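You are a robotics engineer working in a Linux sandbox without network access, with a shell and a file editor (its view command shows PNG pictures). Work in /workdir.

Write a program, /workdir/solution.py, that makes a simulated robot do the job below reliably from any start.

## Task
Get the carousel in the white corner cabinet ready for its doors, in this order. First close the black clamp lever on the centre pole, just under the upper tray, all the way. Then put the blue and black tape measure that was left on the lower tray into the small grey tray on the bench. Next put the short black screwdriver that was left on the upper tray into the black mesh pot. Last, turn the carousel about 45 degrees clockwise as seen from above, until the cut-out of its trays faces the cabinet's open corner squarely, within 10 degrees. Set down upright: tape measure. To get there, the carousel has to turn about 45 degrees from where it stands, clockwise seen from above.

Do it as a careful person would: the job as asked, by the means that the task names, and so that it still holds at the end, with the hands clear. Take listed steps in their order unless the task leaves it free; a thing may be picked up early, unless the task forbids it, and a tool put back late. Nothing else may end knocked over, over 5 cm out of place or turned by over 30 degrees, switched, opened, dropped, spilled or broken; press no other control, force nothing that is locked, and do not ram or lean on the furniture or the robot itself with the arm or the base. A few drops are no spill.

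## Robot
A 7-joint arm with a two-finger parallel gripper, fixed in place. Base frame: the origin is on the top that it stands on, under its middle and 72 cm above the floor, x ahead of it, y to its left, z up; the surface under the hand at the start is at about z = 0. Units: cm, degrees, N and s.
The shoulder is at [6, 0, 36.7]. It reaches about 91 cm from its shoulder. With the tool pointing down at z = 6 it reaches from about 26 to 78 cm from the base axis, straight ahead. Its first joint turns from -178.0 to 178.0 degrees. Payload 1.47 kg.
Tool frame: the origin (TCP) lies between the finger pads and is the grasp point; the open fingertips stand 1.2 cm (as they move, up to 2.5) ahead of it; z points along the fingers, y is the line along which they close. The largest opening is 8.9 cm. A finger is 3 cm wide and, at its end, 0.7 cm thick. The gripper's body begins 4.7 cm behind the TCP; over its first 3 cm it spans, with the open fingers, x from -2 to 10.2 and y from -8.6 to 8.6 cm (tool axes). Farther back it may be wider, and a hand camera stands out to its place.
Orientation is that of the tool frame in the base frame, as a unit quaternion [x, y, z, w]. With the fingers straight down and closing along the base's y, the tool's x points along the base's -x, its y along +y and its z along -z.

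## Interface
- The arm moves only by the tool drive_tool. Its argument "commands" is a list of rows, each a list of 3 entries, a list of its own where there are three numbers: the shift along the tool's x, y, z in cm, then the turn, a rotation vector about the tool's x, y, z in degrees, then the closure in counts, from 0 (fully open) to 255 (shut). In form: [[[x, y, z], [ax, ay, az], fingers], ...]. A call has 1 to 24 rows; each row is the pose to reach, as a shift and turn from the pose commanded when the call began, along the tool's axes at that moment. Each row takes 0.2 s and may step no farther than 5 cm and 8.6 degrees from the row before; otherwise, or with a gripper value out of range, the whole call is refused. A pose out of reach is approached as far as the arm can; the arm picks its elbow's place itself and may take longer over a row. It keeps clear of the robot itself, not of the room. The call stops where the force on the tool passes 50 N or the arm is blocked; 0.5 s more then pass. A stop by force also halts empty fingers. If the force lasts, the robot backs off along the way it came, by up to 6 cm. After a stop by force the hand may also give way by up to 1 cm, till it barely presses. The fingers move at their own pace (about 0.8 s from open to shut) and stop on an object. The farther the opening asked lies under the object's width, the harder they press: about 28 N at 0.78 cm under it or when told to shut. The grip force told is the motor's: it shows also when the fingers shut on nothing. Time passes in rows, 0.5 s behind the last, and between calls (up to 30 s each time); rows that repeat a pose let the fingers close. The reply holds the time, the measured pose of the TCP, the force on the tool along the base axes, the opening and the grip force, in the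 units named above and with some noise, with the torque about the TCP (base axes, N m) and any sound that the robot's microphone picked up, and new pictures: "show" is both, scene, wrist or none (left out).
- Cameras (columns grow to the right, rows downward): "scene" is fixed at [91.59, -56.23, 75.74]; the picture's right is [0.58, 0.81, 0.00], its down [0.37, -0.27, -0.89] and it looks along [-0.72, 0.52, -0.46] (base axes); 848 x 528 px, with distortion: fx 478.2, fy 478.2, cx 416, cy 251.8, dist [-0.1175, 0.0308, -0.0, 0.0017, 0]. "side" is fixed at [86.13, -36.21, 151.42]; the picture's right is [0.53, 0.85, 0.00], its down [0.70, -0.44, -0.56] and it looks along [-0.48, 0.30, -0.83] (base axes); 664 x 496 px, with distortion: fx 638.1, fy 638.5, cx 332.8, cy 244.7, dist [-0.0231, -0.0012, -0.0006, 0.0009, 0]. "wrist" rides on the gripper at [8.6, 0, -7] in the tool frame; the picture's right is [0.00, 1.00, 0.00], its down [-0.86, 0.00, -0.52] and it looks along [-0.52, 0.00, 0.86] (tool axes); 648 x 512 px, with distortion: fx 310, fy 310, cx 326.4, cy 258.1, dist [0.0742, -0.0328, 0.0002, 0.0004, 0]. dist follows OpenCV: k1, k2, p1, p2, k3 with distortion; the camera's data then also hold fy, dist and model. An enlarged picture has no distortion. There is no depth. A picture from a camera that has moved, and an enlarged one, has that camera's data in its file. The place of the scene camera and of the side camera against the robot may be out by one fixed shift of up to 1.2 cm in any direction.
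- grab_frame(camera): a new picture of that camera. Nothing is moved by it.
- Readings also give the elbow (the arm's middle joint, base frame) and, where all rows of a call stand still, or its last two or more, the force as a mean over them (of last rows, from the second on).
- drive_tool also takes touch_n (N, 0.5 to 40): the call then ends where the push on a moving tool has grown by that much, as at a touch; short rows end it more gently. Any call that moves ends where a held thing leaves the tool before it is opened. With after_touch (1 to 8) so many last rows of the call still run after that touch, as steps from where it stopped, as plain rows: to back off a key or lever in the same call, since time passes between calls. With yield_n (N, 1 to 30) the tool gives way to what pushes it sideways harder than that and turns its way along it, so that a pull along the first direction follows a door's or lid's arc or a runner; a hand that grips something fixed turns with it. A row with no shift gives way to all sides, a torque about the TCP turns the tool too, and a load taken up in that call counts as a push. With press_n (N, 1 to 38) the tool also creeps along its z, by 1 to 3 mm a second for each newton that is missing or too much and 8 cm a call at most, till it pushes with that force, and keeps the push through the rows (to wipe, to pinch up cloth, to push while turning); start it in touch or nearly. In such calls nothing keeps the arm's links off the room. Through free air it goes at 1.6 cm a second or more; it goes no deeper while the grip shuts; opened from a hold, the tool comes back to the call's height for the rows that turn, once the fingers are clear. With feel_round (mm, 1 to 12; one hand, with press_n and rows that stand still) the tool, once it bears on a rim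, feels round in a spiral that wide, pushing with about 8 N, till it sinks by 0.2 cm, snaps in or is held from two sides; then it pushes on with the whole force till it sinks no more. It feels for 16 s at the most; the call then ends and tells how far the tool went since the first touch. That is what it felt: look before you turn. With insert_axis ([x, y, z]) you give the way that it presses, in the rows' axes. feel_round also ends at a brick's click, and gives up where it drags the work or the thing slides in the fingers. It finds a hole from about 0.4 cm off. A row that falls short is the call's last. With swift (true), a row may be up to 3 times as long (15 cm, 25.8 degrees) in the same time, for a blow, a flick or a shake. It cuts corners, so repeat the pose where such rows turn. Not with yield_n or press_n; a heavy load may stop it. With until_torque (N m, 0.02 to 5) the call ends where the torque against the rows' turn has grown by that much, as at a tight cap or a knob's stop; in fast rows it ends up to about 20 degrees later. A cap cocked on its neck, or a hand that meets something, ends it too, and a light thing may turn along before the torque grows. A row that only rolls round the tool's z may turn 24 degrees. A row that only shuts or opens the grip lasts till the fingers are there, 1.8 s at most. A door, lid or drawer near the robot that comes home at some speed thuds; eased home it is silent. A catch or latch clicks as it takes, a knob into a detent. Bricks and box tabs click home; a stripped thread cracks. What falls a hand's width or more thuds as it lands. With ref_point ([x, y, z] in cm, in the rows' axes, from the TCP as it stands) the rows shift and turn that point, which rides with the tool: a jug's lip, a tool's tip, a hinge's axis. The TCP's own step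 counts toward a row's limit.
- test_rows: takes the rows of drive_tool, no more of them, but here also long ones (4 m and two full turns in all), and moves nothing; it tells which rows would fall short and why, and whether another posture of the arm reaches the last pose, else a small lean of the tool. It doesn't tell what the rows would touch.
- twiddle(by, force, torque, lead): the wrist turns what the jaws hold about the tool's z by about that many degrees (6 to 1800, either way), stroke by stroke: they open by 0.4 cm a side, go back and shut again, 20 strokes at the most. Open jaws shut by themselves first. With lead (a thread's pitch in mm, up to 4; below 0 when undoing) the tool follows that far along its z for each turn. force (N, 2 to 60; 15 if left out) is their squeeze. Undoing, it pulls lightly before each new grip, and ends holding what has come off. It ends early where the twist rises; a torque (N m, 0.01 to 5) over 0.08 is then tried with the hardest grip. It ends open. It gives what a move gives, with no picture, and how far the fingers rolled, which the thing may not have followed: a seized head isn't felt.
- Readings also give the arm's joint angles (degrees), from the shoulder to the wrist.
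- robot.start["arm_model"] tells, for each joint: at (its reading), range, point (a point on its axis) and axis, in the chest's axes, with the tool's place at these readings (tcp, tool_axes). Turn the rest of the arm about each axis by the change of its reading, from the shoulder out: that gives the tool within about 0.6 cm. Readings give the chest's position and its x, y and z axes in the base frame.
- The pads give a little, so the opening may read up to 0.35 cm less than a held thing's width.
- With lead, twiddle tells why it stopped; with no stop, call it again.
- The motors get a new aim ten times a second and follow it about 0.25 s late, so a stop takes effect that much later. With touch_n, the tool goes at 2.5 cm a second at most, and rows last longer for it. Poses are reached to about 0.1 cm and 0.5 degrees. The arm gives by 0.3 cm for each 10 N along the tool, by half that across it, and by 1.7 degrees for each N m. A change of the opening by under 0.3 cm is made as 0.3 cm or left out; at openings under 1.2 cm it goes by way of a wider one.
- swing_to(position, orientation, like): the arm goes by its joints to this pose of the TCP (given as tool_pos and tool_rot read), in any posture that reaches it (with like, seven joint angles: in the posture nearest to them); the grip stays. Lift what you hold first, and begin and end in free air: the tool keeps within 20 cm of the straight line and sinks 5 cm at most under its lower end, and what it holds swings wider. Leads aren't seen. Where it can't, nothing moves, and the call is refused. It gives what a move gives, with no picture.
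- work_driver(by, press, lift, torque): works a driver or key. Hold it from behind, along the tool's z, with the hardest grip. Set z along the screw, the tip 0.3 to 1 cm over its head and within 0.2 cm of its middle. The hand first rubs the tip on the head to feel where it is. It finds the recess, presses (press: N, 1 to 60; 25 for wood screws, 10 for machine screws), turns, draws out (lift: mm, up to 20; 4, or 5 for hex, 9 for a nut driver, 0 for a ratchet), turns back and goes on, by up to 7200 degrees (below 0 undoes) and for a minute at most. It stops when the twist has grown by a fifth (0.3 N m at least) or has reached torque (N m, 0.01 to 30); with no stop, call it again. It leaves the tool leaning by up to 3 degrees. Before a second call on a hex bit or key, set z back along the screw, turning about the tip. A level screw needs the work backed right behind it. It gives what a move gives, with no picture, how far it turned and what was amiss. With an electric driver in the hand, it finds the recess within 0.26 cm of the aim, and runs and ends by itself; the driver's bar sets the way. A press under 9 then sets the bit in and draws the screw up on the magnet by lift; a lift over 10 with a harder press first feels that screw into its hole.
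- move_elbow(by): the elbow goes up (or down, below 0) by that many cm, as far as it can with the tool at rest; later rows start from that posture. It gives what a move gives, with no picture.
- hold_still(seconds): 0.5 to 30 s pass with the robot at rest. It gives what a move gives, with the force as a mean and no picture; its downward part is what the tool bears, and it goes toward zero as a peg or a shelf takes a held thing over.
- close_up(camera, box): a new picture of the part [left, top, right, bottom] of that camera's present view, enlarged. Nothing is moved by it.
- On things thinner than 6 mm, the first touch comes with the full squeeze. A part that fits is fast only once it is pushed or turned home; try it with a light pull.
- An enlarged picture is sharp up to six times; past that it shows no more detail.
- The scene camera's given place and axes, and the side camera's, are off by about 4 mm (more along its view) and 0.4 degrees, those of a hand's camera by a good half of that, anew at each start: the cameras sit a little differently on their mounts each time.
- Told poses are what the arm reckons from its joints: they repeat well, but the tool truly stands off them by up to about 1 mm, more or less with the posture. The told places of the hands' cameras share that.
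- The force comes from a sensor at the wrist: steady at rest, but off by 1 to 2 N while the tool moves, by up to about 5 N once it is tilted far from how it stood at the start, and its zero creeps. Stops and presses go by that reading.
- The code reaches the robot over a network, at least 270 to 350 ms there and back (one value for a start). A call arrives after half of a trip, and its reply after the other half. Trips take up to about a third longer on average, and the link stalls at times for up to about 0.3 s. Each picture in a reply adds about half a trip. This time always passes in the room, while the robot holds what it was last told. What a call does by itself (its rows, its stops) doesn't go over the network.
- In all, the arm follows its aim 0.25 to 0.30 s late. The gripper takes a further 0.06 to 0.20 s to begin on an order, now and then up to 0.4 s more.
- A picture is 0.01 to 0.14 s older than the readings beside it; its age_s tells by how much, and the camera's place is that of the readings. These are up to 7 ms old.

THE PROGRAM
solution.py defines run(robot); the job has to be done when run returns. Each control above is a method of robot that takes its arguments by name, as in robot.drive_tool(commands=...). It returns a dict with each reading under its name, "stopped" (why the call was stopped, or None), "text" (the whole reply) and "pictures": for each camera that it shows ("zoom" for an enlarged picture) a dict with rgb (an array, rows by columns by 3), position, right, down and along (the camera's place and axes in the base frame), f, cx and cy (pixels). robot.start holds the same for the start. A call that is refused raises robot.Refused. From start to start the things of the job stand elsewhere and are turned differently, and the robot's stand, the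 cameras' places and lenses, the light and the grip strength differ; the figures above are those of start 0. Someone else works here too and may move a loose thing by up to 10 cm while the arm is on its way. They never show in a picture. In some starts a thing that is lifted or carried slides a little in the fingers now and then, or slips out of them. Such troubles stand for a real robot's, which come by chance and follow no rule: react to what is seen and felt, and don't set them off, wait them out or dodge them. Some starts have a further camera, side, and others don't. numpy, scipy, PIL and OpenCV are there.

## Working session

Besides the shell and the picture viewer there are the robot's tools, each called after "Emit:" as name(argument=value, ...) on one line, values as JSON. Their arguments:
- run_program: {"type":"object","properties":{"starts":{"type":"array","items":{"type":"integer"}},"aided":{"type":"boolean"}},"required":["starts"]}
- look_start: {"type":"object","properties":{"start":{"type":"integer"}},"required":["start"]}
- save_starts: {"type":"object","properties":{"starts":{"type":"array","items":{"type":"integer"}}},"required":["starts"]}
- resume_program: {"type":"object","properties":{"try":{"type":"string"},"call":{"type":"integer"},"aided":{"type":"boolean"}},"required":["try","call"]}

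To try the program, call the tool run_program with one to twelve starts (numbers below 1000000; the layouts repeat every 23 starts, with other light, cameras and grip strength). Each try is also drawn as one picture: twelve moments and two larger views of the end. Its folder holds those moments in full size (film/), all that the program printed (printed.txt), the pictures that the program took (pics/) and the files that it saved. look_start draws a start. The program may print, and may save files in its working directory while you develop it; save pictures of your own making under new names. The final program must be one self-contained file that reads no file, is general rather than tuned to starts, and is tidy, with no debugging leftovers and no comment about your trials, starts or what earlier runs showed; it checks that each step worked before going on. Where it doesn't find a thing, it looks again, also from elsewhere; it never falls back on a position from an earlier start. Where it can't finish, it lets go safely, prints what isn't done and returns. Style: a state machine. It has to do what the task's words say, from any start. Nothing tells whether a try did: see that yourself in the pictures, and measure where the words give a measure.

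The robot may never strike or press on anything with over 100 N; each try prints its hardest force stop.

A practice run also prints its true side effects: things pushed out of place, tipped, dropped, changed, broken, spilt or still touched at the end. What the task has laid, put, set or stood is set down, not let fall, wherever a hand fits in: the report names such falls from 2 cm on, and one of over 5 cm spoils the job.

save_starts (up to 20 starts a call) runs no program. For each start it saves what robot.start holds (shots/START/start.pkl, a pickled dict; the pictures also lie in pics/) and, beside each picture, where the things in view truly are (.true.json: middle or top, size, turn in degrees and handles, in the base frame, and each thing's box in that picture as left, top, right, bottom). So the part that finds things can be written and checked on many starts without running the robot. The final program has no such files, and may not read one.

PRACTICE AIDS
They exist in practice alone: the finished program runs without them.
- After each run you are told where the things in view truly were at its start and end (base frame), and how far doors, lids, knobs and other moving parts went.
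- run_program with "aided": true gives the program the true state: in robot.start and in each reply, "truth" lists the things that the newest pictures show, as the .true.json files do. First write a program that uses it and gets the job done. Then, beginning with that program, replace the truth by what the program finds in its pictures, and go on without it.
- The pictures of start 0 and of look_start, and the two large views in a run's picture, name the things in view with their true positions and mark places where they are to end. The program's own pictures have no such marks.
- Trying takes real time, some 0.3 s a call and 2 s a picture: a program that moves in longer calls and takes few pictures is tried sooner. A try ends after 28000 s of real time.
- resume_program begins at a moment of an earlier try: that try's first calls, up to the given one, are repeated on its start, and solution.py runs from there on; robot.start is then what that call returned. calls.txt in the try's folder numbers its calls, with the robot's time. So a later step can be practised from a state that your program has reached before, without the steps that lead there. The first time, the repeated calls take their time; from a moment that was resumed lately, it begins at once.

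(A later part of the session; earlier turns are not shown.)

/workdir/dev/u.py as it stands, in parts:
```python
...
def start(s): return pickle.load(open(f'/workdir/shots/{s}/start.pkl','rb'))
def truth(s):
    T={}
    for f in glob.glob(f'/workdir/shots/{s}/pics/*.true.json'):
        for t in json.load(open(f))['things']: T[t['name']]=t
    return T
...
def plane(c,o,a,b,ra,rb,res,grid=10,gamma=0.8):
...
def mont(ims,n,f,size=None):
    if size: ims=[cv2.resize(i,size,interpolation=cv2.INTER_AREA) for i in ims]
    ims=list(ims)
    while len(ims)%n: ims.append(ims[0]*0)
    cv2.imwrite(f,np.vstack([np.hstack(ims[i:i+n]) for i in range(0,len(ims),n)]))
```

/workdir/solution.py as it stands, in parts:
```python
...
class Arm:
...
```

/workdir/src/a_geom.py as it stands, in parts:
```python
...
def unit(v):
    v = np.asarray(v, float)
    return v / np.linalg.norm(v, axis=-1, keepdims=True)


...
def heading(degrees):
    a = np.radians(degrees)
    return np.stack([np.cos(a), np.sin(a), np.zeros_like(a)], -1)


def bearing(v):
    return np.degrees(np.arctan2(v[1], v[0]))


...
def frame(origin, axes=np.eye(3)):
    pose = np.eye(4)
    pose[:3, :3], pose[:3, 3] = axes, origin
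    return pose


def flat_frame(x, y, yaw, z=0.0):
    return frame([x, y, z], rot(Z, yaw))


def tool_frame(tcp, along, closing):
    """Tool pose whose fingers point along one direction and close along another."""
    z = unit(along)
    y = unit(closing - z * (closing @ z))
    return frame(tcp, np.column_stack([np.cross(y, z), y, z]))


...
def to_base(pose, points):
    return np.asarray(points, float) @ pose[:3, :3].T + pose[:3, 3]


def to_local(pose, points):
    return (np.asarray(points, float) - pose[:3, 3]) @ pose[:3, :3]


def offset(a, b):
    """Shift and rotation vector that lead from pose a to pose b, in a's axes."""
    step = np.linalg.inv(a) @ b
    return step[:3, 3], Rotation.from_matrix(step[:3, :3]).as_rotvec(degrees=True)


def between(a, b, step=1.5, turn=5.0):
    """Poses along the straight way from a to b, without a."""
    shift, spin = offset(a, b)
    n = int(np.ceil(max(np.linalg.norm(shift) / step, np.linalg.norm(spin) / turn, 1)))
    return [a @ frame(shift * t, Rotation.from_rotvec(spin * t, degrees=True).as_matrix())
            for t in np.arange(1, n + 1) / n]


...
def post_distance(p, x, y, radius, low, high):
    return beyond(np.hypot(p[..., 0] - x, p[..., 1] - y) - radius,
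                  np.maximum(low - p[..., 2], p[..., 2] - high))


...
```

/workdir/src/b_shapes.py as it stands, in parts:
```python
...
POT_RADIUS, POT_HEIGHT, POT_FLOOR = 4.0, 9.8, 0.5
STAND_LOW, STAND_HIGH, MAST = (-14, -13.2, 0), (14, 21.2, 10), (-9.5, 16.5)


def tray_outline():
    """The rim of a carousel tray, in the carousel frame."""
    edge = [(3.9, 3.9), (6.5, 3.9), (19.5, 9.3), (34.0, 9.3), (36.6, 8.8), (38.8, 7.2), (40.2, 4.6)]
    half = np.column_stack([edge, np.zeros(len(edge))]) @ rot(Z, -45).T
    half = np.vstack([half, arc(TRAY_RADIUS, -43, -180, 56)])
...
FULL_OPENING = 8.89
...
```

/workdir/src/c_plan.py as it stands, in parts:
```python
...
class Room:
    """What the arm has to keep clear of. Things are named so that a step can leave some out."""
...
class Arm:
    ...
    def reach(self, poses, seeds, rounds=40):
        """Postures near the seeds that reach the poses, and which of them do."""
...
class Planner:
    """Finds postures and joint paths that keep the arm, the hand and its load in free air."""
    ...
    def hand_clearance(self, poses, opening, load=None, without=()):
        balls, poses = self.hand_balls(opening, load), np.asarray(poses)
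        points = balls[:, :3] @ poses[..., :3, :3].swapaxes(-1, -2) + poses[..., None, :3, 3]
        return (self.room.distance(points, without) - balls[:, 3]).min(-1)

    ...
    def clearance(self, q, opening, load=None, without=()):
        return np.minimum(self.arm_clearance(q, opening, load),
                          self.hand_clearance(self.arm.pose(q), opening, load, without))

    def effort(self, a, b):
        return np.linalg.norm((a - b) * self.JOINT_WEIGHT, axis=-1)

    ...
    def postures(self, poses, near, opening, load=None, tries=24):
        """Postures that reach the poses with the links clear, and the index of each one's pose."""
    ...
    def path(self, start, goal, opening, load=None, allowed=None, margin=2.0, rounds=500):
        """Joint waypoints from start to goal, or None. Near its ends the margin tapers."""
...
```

View /workdir/m.png

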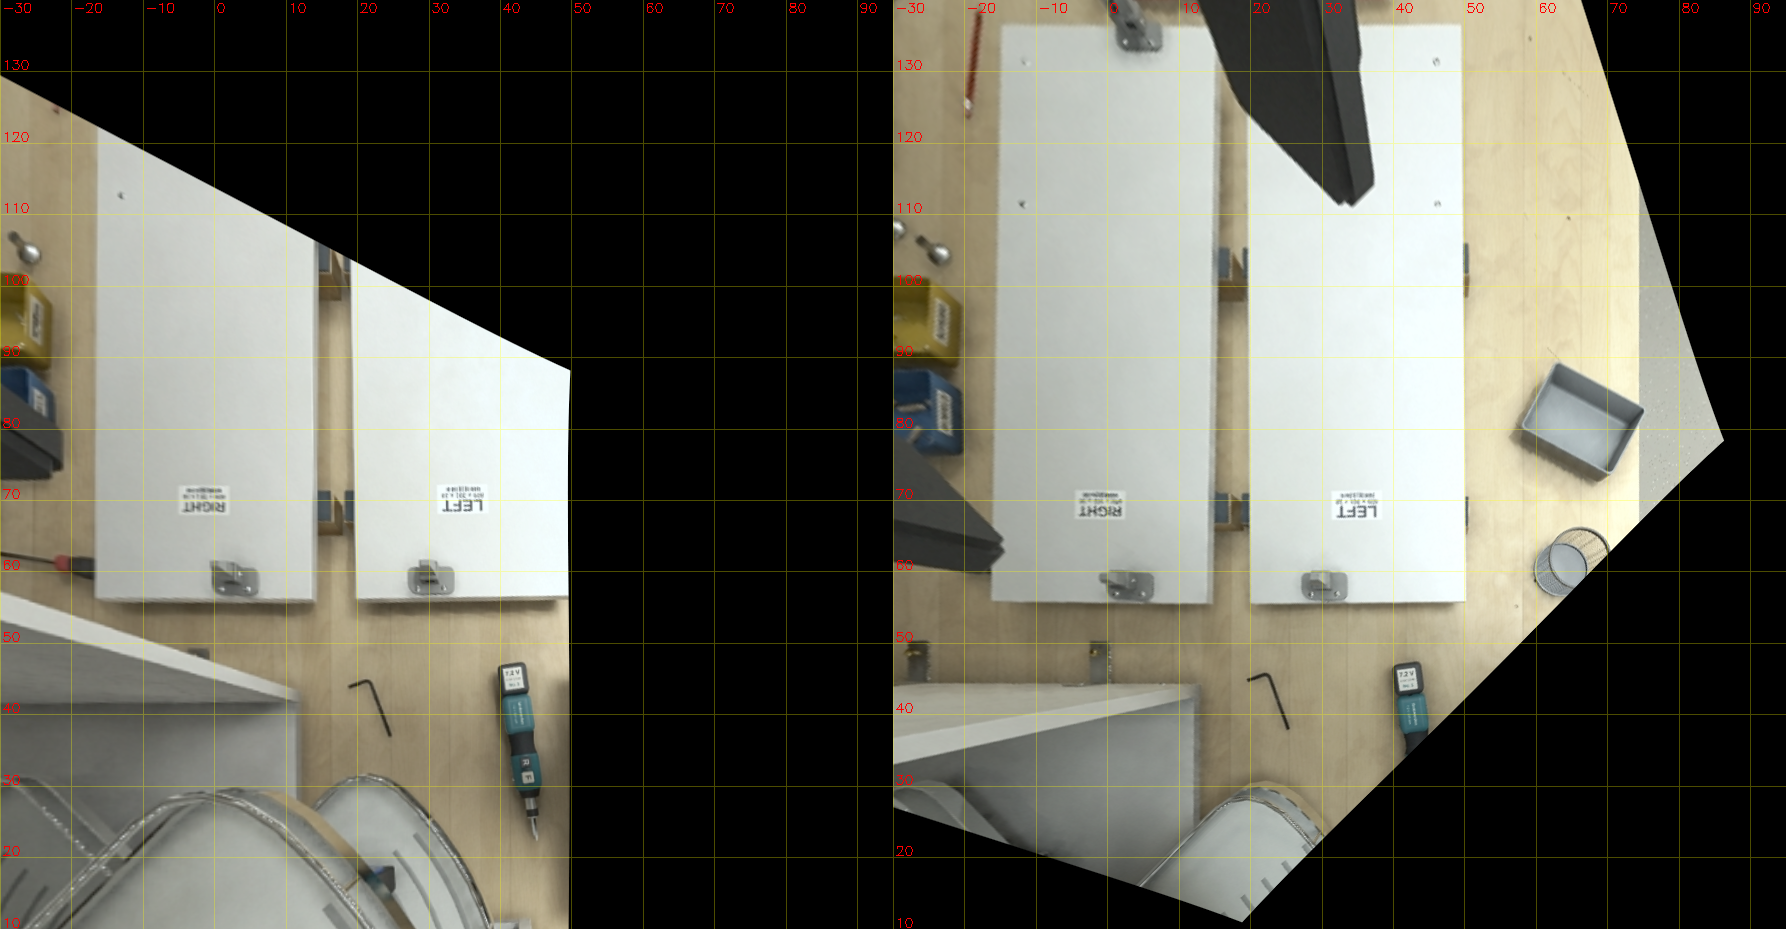

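```bash
cd /workdir/src; python3 - <<'E'
s=open('b_shapes.py').read()
s=s.replace('''MAST = (-14, -13.2, 0), (14, 21.2, 10), (-9.5, 16.5)
''','''MAST = (-14, -13.2, 0), (14, 21.2, 10), (-9.5, 16.5)

# Along the bench's edges, from the pole: its front edge, and room kept for the doors and tools.
BENCH_EDGE, DOOR_TOP = 78.0, 6.3
BENCH_CLUTTER = [((-17, 55, 0), (50.5, 137, DOOR_TOP)), ((26, 55, 0), (34, 62, 11)), ((-1, 55, 0), (7, 62, 11)),
                 ((39, 21, 0), (47, 49, 5.5)), ((-60, 44, 0), (-17, 140, 10))]
''')
open('b_shapes.py','w').write(s)
E
cat > e_motion.py <<'E'
# ---------------------------------------------------------------- moving

class Setback(Exception):
    """A step did not work out; the state machine decides what follows."""


class Slipped(Setback):
    """The held thing has left the fingers."""


class Hand:
    """Moves the robot and keeps its latest readings."""

    def __init__(self, robot, planner):
        self.robot, self.planner, self.arm = robot, planner, planner.arm
        self.counts, self.load, self.held_width = 0, None, None
        self.note(robot.start)
        wrist = robot.start["pictures"]["wrist"]
        self.camera = np.linalg.inv(self.pose) @ View(wrist).pose

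    def note(self, reply):
        self.reply = reply
        self.q = np.array(reply["joint angles"], float)
        self.pose = frame(reply["tool_pos"], Rotation.from_quat(reply["tool_rot"]).as_matrix())
        self.opening = reply["grip_width"]
        self.force = np.array(reply["contact_force"], float)
        if self.held_width is not None and self.opening < 0.4 * self.held_width:
            self.load = self.held_width = None
            raise Slipped("the held thing left the fingers")
        return reply["stopped"]

    def look(self, camera="wrist"):
        return View(self.robot.grab_frame(camera=camera)["pictures"][camera])

    def zoom(self, view, point, radius, camera="wrist"):
        """An enlarged picture of a ball round a point; the view itself if that is out of it."""
        middle, depth = view.project(point), view.depth(point)
        if not view.shows(point):
            return view
        size = np.array(view.gray.shape[::-1])
        half = np.clip(view.f * radius / depth / size[1], 1 / 12, 0.5) * size
        middle = np.clip(middle, half, size - half)
        box = [int(v) for v in (*(middle - half), *(middle + half))]
        return View(self.robot.close_up(camera=camera, box=box)["pictures"]["zoom"])

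    def set_opening(self, opening):
        self.counts = int(np.clip(round(255 * (1 - opening / FULL_OPENING)), 0, 255))
        self.note(self.robot.drive_tool(commands=[[[0, 0, 0], [0, 0, 0], self.counts]]))

    def drive(self, poses, step=1.5, **options):
        """Drive the tool straight from pose to pose. Returns why it was stopped, or None."""
        rows = [p for a, b in zip([self.pose, *poses], poses) for p in between(a, b, step, 4 * step)]
        for i in range(0, len(rows), 23):
            commands = [[*(v.tolist() for v in offset(self.pose, p)), self.counts] for p in rows[i:i + 23]]
            try:
                stopped = self.note(self.robot.drive_tool(commands=commands + commands[-1:], **options))
            except self.robot.Refused as refusal:
                raise Setback(f"a move was refused: {refusal}") from refusal
            if stopped:
                return stopped
        return None

    def swing(self, way):
        """Go along joint waypoints. Returns False if the arm strayed from them."""
        for a, b in zip(way, way[1:]):
            for q in self.legs(a, b):
                pose = self.arm.pose(q)[0]
                try:
                    stopped = self.note(self.robot.swing_to(
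                        position=pose[:3, 3].tolist(), like=q.tolist(),
                        orientation=Rotation.from_matrix(pose[:3, :3]).as_quat().tolist()))
                except self.robot.Refused as refusal:
                    raise Setback(f"a swing was refused: {refusal}") from refusal
                if stopped:
                    raise Setback(f"a swing was stopped: {stopped}")
                if self.planner.effort(self.q, q) > 12:
                    return False
        return True

    def legs(self, a, b):
        """Split a joint move into legs on which the tool stays near the straight line."""
        tcp = self.arm.pose(np.linspace(a, b, 7))[:, :3, 3]
        bulge = np.linalg.norm(tcp - np.linspace(tcp[0], tcp[-1], 7), axis=1).max()
        if bulge < 4 and self.planner.effort(a, b) < 70:
            return [b]
        return self.legs(a, (a + b) / 2) + self.legs((a + b) / 2, b)

    def go(self, postures, allowed=None):
        """Move to the first of the postures that a free path leads to; returns its index."""
        for margin, rounds in ((2.5, 250), (1.0, 600)):
            for i, goal in enumerate(postures[:4]):
                for _ in range(3):
                    way = self.planner.path(self.q, goal, self.opening, self.load, allowed, margin, rounds)
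                    if way is None:
                        break
                    if self.swing(way) or self.planner.effort(self.q, goal) < 30:
                        return i
        raise Setback("no free path was found")

    def go_to_any(self, poses, allowed=None):
        """Move to whichever of the tool poses is easiest to reach with room to spare."""
        poses = np.array(poses)
        poses = poses[self.planner.hand_clearance(poses, self.opening, self.load) > 1.5]
        q, _ = self.planner.postures(poses, self.q, self.opening, self.load) if len(poses) else ([], [])
        if not len(q):
            raise Setback("no posture reaches the place")
        room = np.minimum(self.planner.clearance(q, self.opening, self.load), 3)
        self.go(q[np.argsort(self.planner.effort(q, self.q) - 40 * room)], allowed)

    def look_from(self, eyes, target):
        """Point the wrist camera at the target from one of the places and take a picture."""
        cameras = [tool_frame(eye, target - eye, np.cross(target - eye, X + 0.3 * Y + 0.1 * Z)) for eye in eyes]
        self.go_to_any([camera @ flat_frame(0, 0, roll) @ np.linalg.inv(self.camera)
                        for camera in cameras for roll in range(0, 360, 30)])
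        return self.look()


E
cat > d_vision.py <<'E'
# ---------------------------------------------------------------- seeing

class View:
    """A picture with its camera."""

    def __init__(self, picture):
        self.rgb = np.asarray(picture["rgb"], np.float32)
        self.gray = self.rgb.mean(2)
        self.pose = frame(picture["position"], np.column_stack([picture[k] for k in ("right", "down", "along")]))
        self.eye, self.f = self.pose[:3, 3], picture["f"]
        self.scale = np.array([self.f, picture.get("fy", self.f)])
        self.centre = np.array([picture["cx"], picture["cy"]])
        self.dist = np.array(picture.get("dist", np.zeros(5)), float)

    def depth(self, points):
        return (points - self.eye) @ self.pose[:3, 2]

    def project(self, points):
        """Pixels of points; those behind the camera land far outside the picture."""
        p = to_local(self.pose, points)
        depth = np.maximum(p[..., 2], 1e-3)
        x, y = p[..., 0] / depth, p[..., 1] / depth
        k1, k2, p1, p2, k3 = self.dist
        r2 = np.minimum(x * x + y * y, 2.2)
        gain = 1 + r2 * (k1 + r2 * (k2 + r2 * k3))
        xy = np.clip(x * y, -2, 2)
        bent = np.stack([x * gain + 2 * p1 * xy + p2 * (r2 + 2 * np.minimum(x * x, 2)),
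                         y * gain + 2 * p2 * xy + p1 * (r2 + 2 * np.minimum(y * y, 2))], -1)
        return np.clip(bent * self.scale + self.centre, -9000, 9000)

    def inside(self, pixels, border=2):
        return ((pixels >= border) & (pixels < np.array(self.gray.shape[::-1]) - 1 - border)).all(-1)

    def shows(self, points, border=2):
        return self.inside(self.project(points), border)

    def rays(self, pixels):
        matrix = np.array([[self.scale[0], 0, self.centre[0]], [0, self.scale[1], self.centre[1]], [0, 0, 1]])
        flat = cv2.undistortPoints(np.asarray(pixels, float).reshape(-1, 1, 2), matrix, self.dist)[:, 0]
        return unit(np.column_stack([flat, np.ones(len(flat))]) @ self.pose[:3, :3].T)

    def on_level(self, pixels, z):
        rays = self.rays(pixels)
        return self.eye + rays * (z - self.eye[2]) / rays[:, 2:]


E
cd ../dev; cat > dbg.py <<'E'

import pickle,time
def truth_room(robot,room):
    T={t['name']:t for t in robot.start['truth']}
    C=T['carousel'];P=np.array(C['pivot'][:2]);h=np.array(C['handles'])[:,:2].mean(0)-P
    room.cabinet=flat_frame(P[0],P[1],round((bearing(h)-C['now'])/45)*45);room.turn=C['now']
    return T
class Tap:
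    """logs every call"""
    def __init__(s,robot,verbose=True): s.r=robot;s.start=robot.start;s.Refused=robot.Refused;s.log=[];s.verbose=verbose;s.tag='';s.n=0
    def __getattr__(s,n):
        f=getattr(s.r,n)
        def g(**k):
            s.n+=1
            try: r=f(**k)
            except s.Refused as e: print('  #%d REFUSED'%s.n,n,e); raise
            if s.verbose:
                if n=='swing_to': print('  #%d swing'%s.n,r['t'],np.round(k['like']).astype(int).tolist(),'dev %.1f'%np.abs(np.array(r['joint angles'])-k['like']).max(),r['tool_pos'],r['grip_width'],r['stopped'] or '')
                elif n in('drive_tool','hold_still'): print('  #%d'%s.n,n[:5],r['t'],len(k.get('commands',[])),r['tool_pos'],'F',r['contact_force'],'w',r['grip_width'],r['grasp_force'],r['stopped'] or '',[l for l in r['text'].split('\n') if 'sound' in l or 'hear' in l] or '')
            for c,p in r.get('pictures',{}).items():
                s.log.append(dict(tag=s.tag,cam=c,n=s.n,pic=p,truth=r.get('truth'),q=s.last['joint angles'],pos=s.last['tool_pos'],rot=s.last['tool_rot'],w=s.last['grip_width']) if hasattr(s,'last') else dict(tag=s.tag,cam=c,n=s.n,pic=p,truth=r.get('truth')))
            if 'tool_pos' in r: s.last=r
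            return r
        return g
    def save(s): pickle.dump(s.log,open('log.pkl','wb'))
E
cat > e3.py <<'E'
def run(robot):
    robot=Tap(robot);room=Room();T=truth_room(robot,room);arm=Arm(robot.start);pl=Planner(arm,room);hand=Hand(robot,pl)
    C=lambda *p: to_base(room.cabinet,p)
    print('start clearance',pl.clearance(hand.q,8.9))
    try:
        robot.tag='upper';v=hand.look_from([C(42,0,72),C(42,-4,70)],C(18,-4,41))
        sd=np.array(T['stubby screwdriver']['centre']);hand.zoom(v,sd,7)
        robot.tag='sd';v=hand.look_from([sd+[0,0,20]+4*room.cabinet[:3,0]],sd);hand.zoom(v,sd,6)
        robot.tag='front';v=hand.look_from([C(58,10,55),C(60,14,55)],C(0,-3,40))
        robot.tag='lower';v=hand.look_from([C(50,4,33),C(52,8,33),C(48,8,32)],C(22,-6,12))
        tp=np.array(T['tape measure']['centre']);hand.zoom(v,tp,6);hand.zoom(v,C(6,-6,30),10)
        for a in (-10,40):
            robot.tag='tape';v=hand.look_from([tp+room.cabinet[:3,:3]@heading(a+k)*22+[0,0,h] for k in(0,10) for h in (12,15)],tp);hand.zoom(v,tp,6)
        robot.tag='bench';b=room.cabinet@flat_frame(0,0,-45)
        v=hand.look_from([to_base(b,[60,72,48])],to_base(b,[65,68,0]))
        for n,k in(('pen pot','centre'),('grey fittings tray','top')):
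            p=np.array(T[n][k]);hand.zoom(v,p,10)
    finally: robot.save()
E
cat > mk.sh <<'E'
#!/bin/bash
cd /workdir; cat src/[a-e]*.py dev/dbg.py dev/$1 > solution.py
E
chmod +x mk.sh; ./mk.sh e3.py
cat > fake.py <<'E'
import sys,time;sys.path.insert(0,'/workdir')
import u,numpy as np
from scipy.spatial.transform import Rotation
class Fake:
    class Refused(Exception):pass
    def __init__(s,n,S):
        s.start=u.start(n);s.start['truth']=list(u.truth(n).values());s.arm=S.Arm(s.start);s.q=np.array(s.start['joint angles']);s.w=8.89;s.t=0;s.S=S
    def rep(s):
        p=s.arm.pose(s.q)[0]
        return {'joint angles':s.q.tolist(),'tool_pos':np.round(p[:3,3],2).tolist(),'tool_rot':Rotation.from_matrix(p[:3,:3]).as_quat(),'grip_width':s.w,'grasp_force':0,'contact_force':[0,0,0],'stopped':None,'t':round(time.process_time(),1),'text':''}
    def swing_to(s,position,orientation,like): s.q=np.array(like);return s.rep()
    def drive_tool(s,commands,**k):
        p=s.arm.pose(s.q)[0]
        for a,b,c in commands:
            s.q=s.arm.reach(p@s.S.frame(a,Rotation.from_rotvec(b,degrees=True).as_matrix()),s.q)[0][0];s.w=8.89*(1-c/255)
        return s.rep()
    def grab_frame(s,camera): return {'pictures':{camera:s.start['pictures'][camera]}}
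    def close_up(s,camera,box): return {'pictures':{'zoom':s.start['pictures'][camera]}}
if __name__=='__main__':
    import solution as S
    for n in sys.argv[1:]: print('=====',n);S.run(Fake(int(n),S))
E
python3 fake.py 0 7
```

```text
===== 0
start clearance [5.8]
  #1 swing 0.7 [74, -10, -19, 80, 24, 108, -170] dev 0.0 [19.7, 36.06, 63.7] 8.89 
  #3 swing 0.8 [73, -9, -15, 97, 31, 93, -124] dev 0.0 [18.07, 41.8, 54.29] 8.89 
  #4 swing 0.8 [72, -8, -14, 101, 33, 89, -113] dev 0.0 [17.32, 42.96, 52.15] 8.89 
  #5 swing 0.8 [72, -8, -14, 101, 33, 89, -113] dev 0.0 [17.13, 43.12, 52.22] 8.89 
  #7 swing 1.1 [73, -11, -15, 101, 34, 91, -113] dev 0.0 [16.39, 41.9, 54.12] 8.89 
  #8 swing 1.1 [66, -14, -36, 118, 52, 106, -137] dev 0.0 [23.18, 31.34, 51.99] 8.89 
  #9 swing 1.1 [54, -10, -57, 137, 70, 117, -166] dev 0.0 [31.34, 20.97, 49.59] 8.89 
  #11 swing 1.2 [52, 3, -55, 166, 78, 91, -143] dev 0.0 [24.59, 22.96, 24.66] 8.89 
  #14 swing 1.5 [60, 6, -58, 160, 70, 88, -3] dev 0.0 [24.1, 22.49, 22.76] 8.89 
  #15 swing 1.5 [67, 9, -61, 154, 62, 85, 138] dev 0.0 [24.39, 21.59, 21.04] 8.89 
  #18 swing 1.7 [78, 11, -47, 128, 38, 77, 85] dev 0.0 [29.77, 28.16, 22.35] 8.89 
  #21 swing 1.8 [64, 1, -59, 122, 5, 89, 116] dev 0.0 [37.99, 4.7, 29.39] 8.89 
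  #22 swing 1.8 [51, -9, -71, 115, -29, 102, 148] dev 0.0 [31.81, -23.05, 37.17] 8.89 
===== 7
start clearance [-0.88]
  #1 swing 1.9 [67, -15, -34, 89, 34, 111, -162] dev 0.0 [27.87, 27.73, 62.64] 8.89 
  #4 swing 2.0 [71, -21, -21, 108, 30, 79, -108] dev 0.0 [25.02, 38.25, 56.8] 8.89 
  #5 swing 2.0 [76, -27, -9, 127, 27, 48, -54] dev 0.0 [18.77, 44.87, 51.63] 8.89 
  #8 swing 2.1 [61, -38, -22, 128, 25, 60, 5] dev 0.0 [32.78, 29.77, 54.69] 8.89 
  #9 swing 2.1 [46, -49, -35, 129, 23, 72, 64] dev 0.0 [37.2, 12.07, 55.48] 8.89 
  #11 swing 2.2 [51, -52, -60, 150, 26, 57, -6] dev 0.0 [38.43, 10.42, 38.71] 8.89 
  #12 swing 2.2 [57, -55, -85, 172, 28, 42, -77] dev 0.0 [30.09, 15.93, 25.77] 8.89 
  #16 swing 2.3 [56, -16, -61, 152, 53, 65, 35] dev 0.0 [35.66, 16.17, 26.61] 8.89 
  #17 swing 2.3 [55, 23, -36, 132, 77, 88, 147] dev 0.0 [33.31, 32.61, 21.0] 8.89 
  #20 swing 2.6 [46, 5, -38, 140, 74, 76, 55] dev 0.0 [38.94, 25.85, 26.45] 8.89 
  #21 swing 2.6 [54, 20, -32, 131, 85, 81, -5] dev 0.0 [36.69, 36.03, 23.45] 8.89 
  #22 swing 2.6 [54, 20, -33, 131, 87, 80, -55] dev 0.0 [37.78, 36.22, 23.36] 8.89 
  #23 swing 2.6 [52, 21, -31, 133, 89, 78, -89] dev 0.0 [38.08, 35.02, 21.3] 8.89 
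  #24 swing 2.7 [52, 21, -31, 133, 89, 78, -91] dev 0.0 [38.04, 34.8, 20.98] 8.89 
  #27 swing 2.9 [55, 13, -50, 124, 42, 76, -119] dev 0.0 [43.04, 17.1, 23.85] 8.89 
  #28 swing 2.9 [45, 3, -72, 116, 29, 80, -114] dev 0.0 [47.67, -9.07, 33.28] 8.89 
  #29 swing 2.9 [35, -7, -95, 109, 16, 83, -109] dev 0.0 [32.92, -34.05, 37.99] 8.89 
```

```bash
cd /workdir/dev; cat >> dbg.py <<'E'
def truth_things(T,room):
    for n,k,r,h in(('tape measure','centre',4.2,3.6),('stubby screwdriver','centre',5,2),('pen pot','centre',4.2,5),('grey fittings tray','top',8.8,4.5)):
        if n in T:
            p=T[n][k];room.things[n]=lambda x,p=p,r=r,h=h:post_distance(x,p[0],p[1],r,p[2]-h,p[2]+h)
E
sed -i 's/hand=Hand(robot,pl)$/hand=Hand(robot,pl);truth_things(T,room)/' e3.py; ./mk.sh e3.py; python3 fake.py 0 7 | grep -c swing
```

```text
30
```

Emit:
run_program(starts=[0,7], aided=true)

```text
start 0: the program ran to its end; ended at 33 s after 28 calls; force stops 0; side effects: none; picture: runs/006_start0/film.png
truly, at the start (base frame, cm): tray clamp lever middle [14.2, 63.0, 30.8], turned to 70.0 degrees (shut 0.0, open 70.0); tape measure middle [20.8, 35.5, 12.7], turned 128.0 degrees; grey fittings tray top [27.4, -26.9, 0.3], turned -54.0 degrees; stubby screwdriver middle [13.5, 45.8, 42.6], turned -141.0 degrees; pen pot middle [9.9, -18.9, 4.9], turned 19.0 degrees; carousel middle [18.8, 71.3, 16.2], turned to 45.0 degrees (shut 0.0, open 360.0); upper left door holder middle [24.1, 48.3, 82.1], turned to 18.0 degrees (shut 0.0, open 19.0)
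truly, at the end (base frame, cm): tray clamp lever middle [14.2, 63.0, 30.8], turned to 70.0 degrees (shut 0.0, open 70.0); tape measure middle [20.8, 35.5, 12.7], turned 128.0 degrees; grey fittings tray top [27.4, -26.9, 0.3], turned -54.0 degrees; stubby screwdriver middle [13.5, 45.8, 42.6], turned -141.0 degrees; pen pot middle [9.9, -18.9, 4.9], turned 19.0 degrees; carousel middle [18.8, 71.3, 16.2], turned to 45.0 degrees (shut 0.0, open 360.0); fittings tray middle [27.4, -26.9, 2.3], turned -54.0 degrees; padded batten middle [46.3, -3.9, 2.3], turned -46.0 degrees
truly, parts that move: tray clamp lever turns from 0 (shut) to 70 (open) degrees: 70 at the start, 70 to 70 on the way, 70 at the end; carousel turns from 0 (shut) to 360 (open) degrees: 45 at the start, 45 to 45 on the way, 45 at the end; upper left door holder turns from 0 (shut) to 19 (open) degrees: 18 at the start, 18 to 18 on the way, 18 at the end; upper carousel tray slides from 0 (shut) to 120 (open) mm: -70 at the start, -70 to -70 on the way, -70 at the end; screwdriver reverse button slides from 0 (shut) to 3 (open) mm: -0 at the start, -0 to -0 on the way, -0 at the end; screwdriver forward button slides from 0 (shut) to 3 (open) mm: -0 at the start, -0 to -0 on the way, -0 at the end; lower left door holder turns from 0 (shut) to 19 (open) degrees: 18 at the start, 18 to 18 on the way, 18 at the end; screwdriver bit holder turns from 0 (shut) to 360 (open) degrees: 0 at the start, 0 to 0 on the way, 0 at the end
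start clearance [5.80011938]
  #1 swing 1.9 [74, -10, -19, 80, 24, 108, -170] dev 1.9 [19.66, 36.08, 63.67] 8.88 
  #4 swing 4.5 [77, -10, -20, 90, 27, 99, -144] dev 2.9 [18.82, 39.54, 58.71] 8.88 
  #5 swing 6.1 [78, -9, -19, 101, 31, 89, -113] dev 5.9 [17.53, 42.73, 52.08] 8.88 
  #6 swing 7.2 [78, -9, -19, 101, 32, 89, -112] dev 6.1 [17.13, 43.13, 52.23] 8.88 
  #9 swing 9.4 [73, -11, -15, 101, 35, 91, -113] dev 1.4 [16.34, 41.92, 54.16] 8.88 
  #10 swing 10.9 [65, -14, -36, 118, 53, 106, -137] dev 0.6 [23.17, 31.4, 52.05] 8.88 
  #11 swing 12.6 [54, -10, -57, 137, 70, 117, -166] dev 0.4 [31.4, 20.95, 49.61] 8.88 
  #13 swing 14.8 [53, 3, -55, 166, 78, 91, -143] dev 3.4 [24.55, 22.92, 24.68] 8.88 
  #17 swing 20.2 [41, 4, -40, 164, 74, 84, -8] dev 1.1 [23.09, 22.56, 21.74] 8.88 
  #18 swing 23.9 [33, 5, -28, 163, 70, 78, 127] dev 1.2 [22.1, 21.94, 19.15] 8.88 
  #21 swing 27.2 [40, -9, -5, 146, 36, 55, 65] dev 1.6 [28.19, 27.26, 22.93] 8.88 
  #24 swing 30.1 [25, -23, -13, 145, -5, 72, 85] dev 1.4 [33.78, 5.52, 28.28] 8.88 
  #25 swing 31.9 [11, -38, -21, 144, -45, 87, 104] dev 1.4 [29.07, -20.57, 37.5] 8.88

start 7: the program ran to its end; ended at 49 s after 33 calls; force stops 0; side effects: none; picture: runs/006_start7/film.png
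truly, at the start (base frame, cm): tray clamp lever middle [21.3, 55.9, 30.8], turned to 70.0 degrees (shut 0.0, open 70.0); tape measure middle [29.7, 46.5, 12.7], turned 80.0 degrees; grey fittings tray top [33.4, -37.1, 0.3], turned -58.0 degrees; stubby screwdriver middle [17.6, 50.3, 42.6], turned 141.0 degrees; pen pot middle [18.5, -23.3, 4.9], turned 13.0 degrees; carousel middle [25.9, 64.3, 16.2], turned to 45.0 degrees (shut 0.0, open 360.0); upper left door holder middle [31.2, 41.2, 82.1], turned to 18.0 degrees (shut 0.0, open 19.0)
truly, at the end (base frame, cm): tray clamp lever middle [21.3, 55.9, 30.8], turned to 70.0 degrees (shut 0.0, open 70.0); tape measure middle [29.7, 46.5, 12.7], turned 80.0 degrees; grey fittings tray top [33.4, -37.1, 0.3], turned -58.0 degrees; stubby screwdriver middle [17.6, 50.3, 42.6], turned 141.0 degrees; pen pot middle [18.5, -23.3, 4.9], turned 13.0 degrees; carousel middle [25.9, 64.3, 16.2], turned to 45.0 degrees (shut 0.0, open 360.0); fittings tray middle [33.4, -37.1, 2.3], turned -58.0 degrees
truly, parts that move: tray clamp lever turns from 0 (shut) to 70 (open) degrees: 70 at the start, 70 to 70 on the way, 70 at the end; carousel turns from 0 (shut) to 360 (open) degrees: 45 at the start, 45 to 45 on the way, 45 at the end; upper left door holder turns from 0 (shut) to 19 (open) degrees: 18 at the start, 18 to 18 on the way, 18 at the end; upper right door holder turns from 0 (shut) to 19 (open) degrees: 18 at the start, 18 to 18 on the way, 18 at the end; upper carousel tray slides from 0 (shut) to 120 (open) mm: -70 at the start, -70 to -70 on the way, -70 at the end; screwdriver reverse button slides from 0 (shut) to 3 (open) mm: -0 at the start, -0 to -0 on the way, -0 at the end; screwdriver forward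 button slides from 0 (shut) to 3 (open) mm: -0 at the start, -0 to -0 on the way, -0 at the end; screwdriver bit holder turns from 0 (shut) to 360 (open) degrees: 0 at the start, 0 to 0 on the way, 0 at the end
start clearance [-0.88261487]
  #1 swing 2.1 [67, -15, -34, 89, 34, 111, -162] dev 2.9 [27.88, 27.72, 62.62] 8.89 
  #4 swing 5.5 [70, -21, -20, 108, 31, 80, -108] dev 2.0 [25.03, 38.25, 56.7] 8.89 
  #5 swing 7.7 [76, -27, -9, 127, 27, 48, -54] dev 1.6 [18.75, 44.92, 51.58] 8.89 
  #8 swing 11.2 [60, -38, -21, 128, 25, 60, 4] dev 1.9 [32.71, 29.8, 54.71] 8.89 
  #9 swing 13.4 [46, -49, -35, 129, 23, 73, 64] dev 3.0 [37.22, 11.99, 55.52] 8.89 
  #11 swing 16.7 [50, -51, -60, 150, 27, 58, -7] dev 1.6 [38.5, 9.96, 38.87] 8.89 
  #12 swing 19.2 [57, -55, -85, 172, 28, 42, -77] dev 0.2 [30.03, 15.96, 25.76] 8.89 
  #16 swing 24.3 [56, -16, -61, 152, 53, 65, 35] dev 2.6 [35.67, 16.12, 26.57] 8.89 
  #17 swing 27.6 [55, 23, -36, 132, 77, 88, 147] dev 3.0 [33.31, 32.59, 21.03] 8.89 
  #20 swing 30.2 [52, 21, -31, 132, 76, 86, 144] dev 1.2 [32.74, 33.59, 21.84] 8.89 
  #21 swing 33.0 [50, 19, -30, 129, 83, 84, 58] dev 4.6 [37.32, 36.08, 25.41] 8.89 
  #22 swing 35.8 [53, 20, -31, 131, 86, 80, -29] dev 4.5 [37.57, 36.56, 23.8] 8.89 
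  #23 swing 37.7 [53, 20, -31, 132, 88, 79, -71] dev 3.8 [38.09, 35.99, 22.82] 8.89 
  #24 swing 39.1 [52, 21, -31, 133, 89, 78, -91] dev 4.0 [38.06, 34.77, 20.96] 8.89 
  #27 swing 42.0 [48, 17, -31, 134, 78, 78, -87] dev 1.6 [37.18, 31.6, 22.21] 8.89 
  #28 swing 43.4 [49, 11, -38, 137, 61, 80, -78] dev 4.0 [34.01, 24.57, 22.37] 8.89 
  #29 swing 45.0 [27, 7, -54, 123, 42, 83, -97] dev 0.6 [46.27, -3.25, 29.53] 8.89 
  #30 swing 46.7 [6, 3, -71, 108, 24, 86, -116] dev 1.5 [32.8, -34.18, 38.04] 8.89
```

```bash
cd /workdir/dev; python3 - <<'E'
from u import *
for s in (0,7):
    log=pickle.load(open(f'/workdir/runs/006_start{s}/log.pkl','rb'))
    ims=[]
    for l in log:
        im=l['pic']['rgb'][:,:,::-1].copy();cv2.putText(im,f"{len(ims)} {l['tag']}",(5,20),0,.7,(0,255,255),2);ims.append(im)
    mont(ims,5,f'/workdir/m{s}.png',(400,316))
E
```

```text
(no output)
```

View /workdir/m0.png

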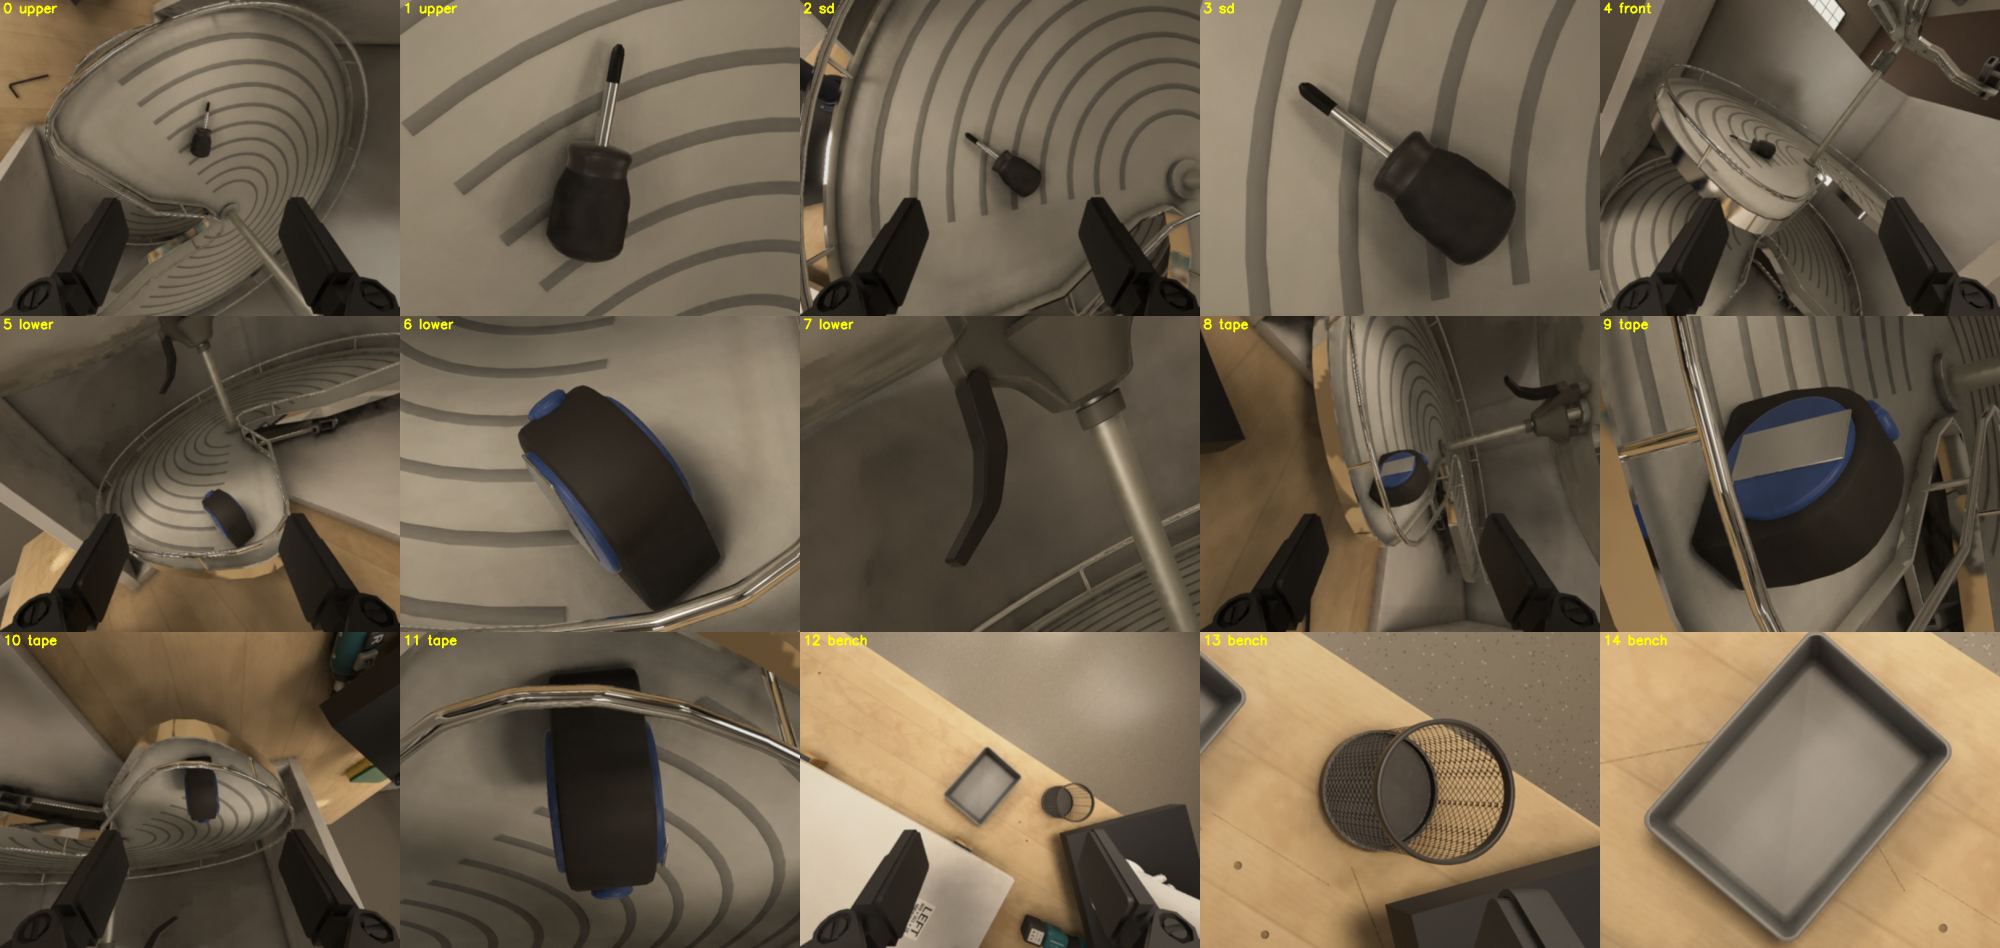

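View /workdir/m7.png

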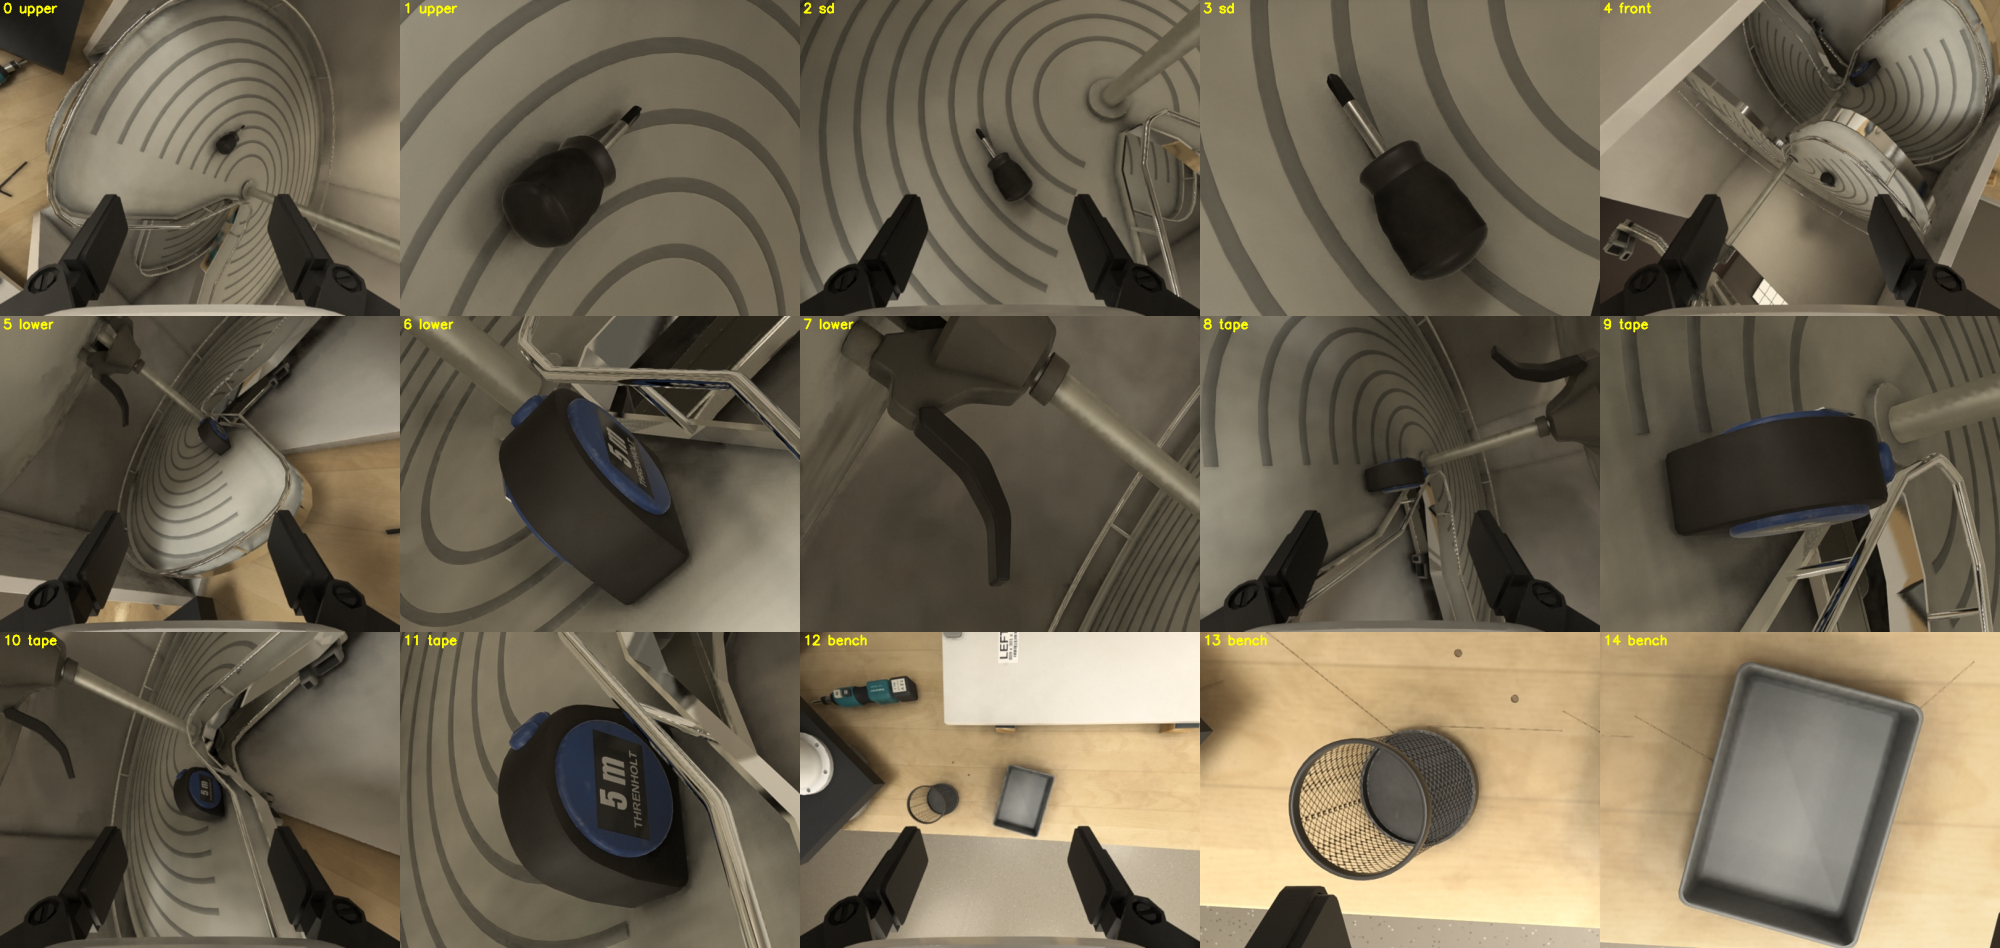

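```bash
cd /workdir/dev; python3 - <<'E'
from u import *
for s in range(0,23,3):
    d=start(s);c=d['pictures']['wrist'];r=R.from_quat(d['tool_rot']).as_matrix()
    print(s,r.T@(c['position']-d['tool_pos']),np.round(r.T@c['along'],3),np.round(r.T@c['right'],3))
L={s:pickle.load(open(f'/workdir/runs/006_start{s}/log.pkl','rb')) for s in(0,7)}
def obj(s,k,name,key,ax,off,ra,rb,res,g=1):
    t=truth(s)[name];r=R.from_euler('z',t['yaw'],degrees=True).as_matrix();p=np.array(t[key]);c=L[s][k]['pic']
    print(s,k,name,'cam',r.T@(c['position']-p))
    a,b={'xz':(0,2),'xy':(0,1),'yz':(1,2)}[ax];n=3-a-b
    return plane(c,p+off*r[:,n],r[:,a],r[:,b],ra,rb,res,g,gamma=.6)
Q=(-5,5)
ims=[obj(0,9,'tape measure','centre','xz',1.45,Q,Q,.02),obj(7,11,'tape measure','centre','xz',-1.45,Q,Q,.02),obj(0,6,'tape measure','centre','xy',2,Q,Q,.02),obj(7,9,'tape measure','centre','yz',-3,Q,Q,.02),
obj(0,3,'stubby screwdriver','centre','xy',0,Q,Q,.02),obj(7,3,'stubby screwdriver','centre','xy',0,Q,Q,.02),obj(0,13,'pen pot','centre','xy',4.8,Q,Q,.02),obj(7,14,'grey fittings tray','top','xy',4.3,(-8,8),(-8,8),.032)]
mont(ims,4,'/workdir/m.png')
E
```

```text
0 [ 8.58 -0.05 -7.02] [-0.52 -0.    0.86] [-0.  1.  0.]
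3 [ 8.6  -0.02 -7.02] [-0.52  0.    0.86] [ 0.  1. -0.]
6 [ 8.52 -0.03 -7.01] [-0.52 -0.    0.86] [-0.  1. -0.]
9 [ 8.59  0.05 -7.  ] [-0.52  0.    0.86] [0. 1. 0.]
12 [ 8.61  0.06 -7.03] [-0.52 -0.    0.86] [-0.  1.  0.]
15 [ 8.54 -0.05 -7.01] [-0.52 -0.    0.86] [0. 1. 0.]
18 [ 8.54  0.04 -7.05] [-0.52 -0.    0.85] [-0.  1. -0.]
21 [ 8.49 -0.03 -7.05] [-0.52  0.    0.86] [ 0.  1. -0.]
0 9 tape measure cam [-14.78  16.37  12.05]
7 11 tape measure cam [-11.12 -19.    14.94]
0 6 tape measure cam [-19.63   4.63  20.27]
7 9 tape measure cam [-21.69  -3.89  15.05]
0 3 stubby screwdriver cam [ 2.51  3.14 20.05]
7 3 stubby screwdriver cam [-2.54  3.13 19.93]
0 13 pen pot cam [ 16.98 -11.34  43.08]
7 14 grey fittings tray cam [-3.17  5.92 47.64]
```

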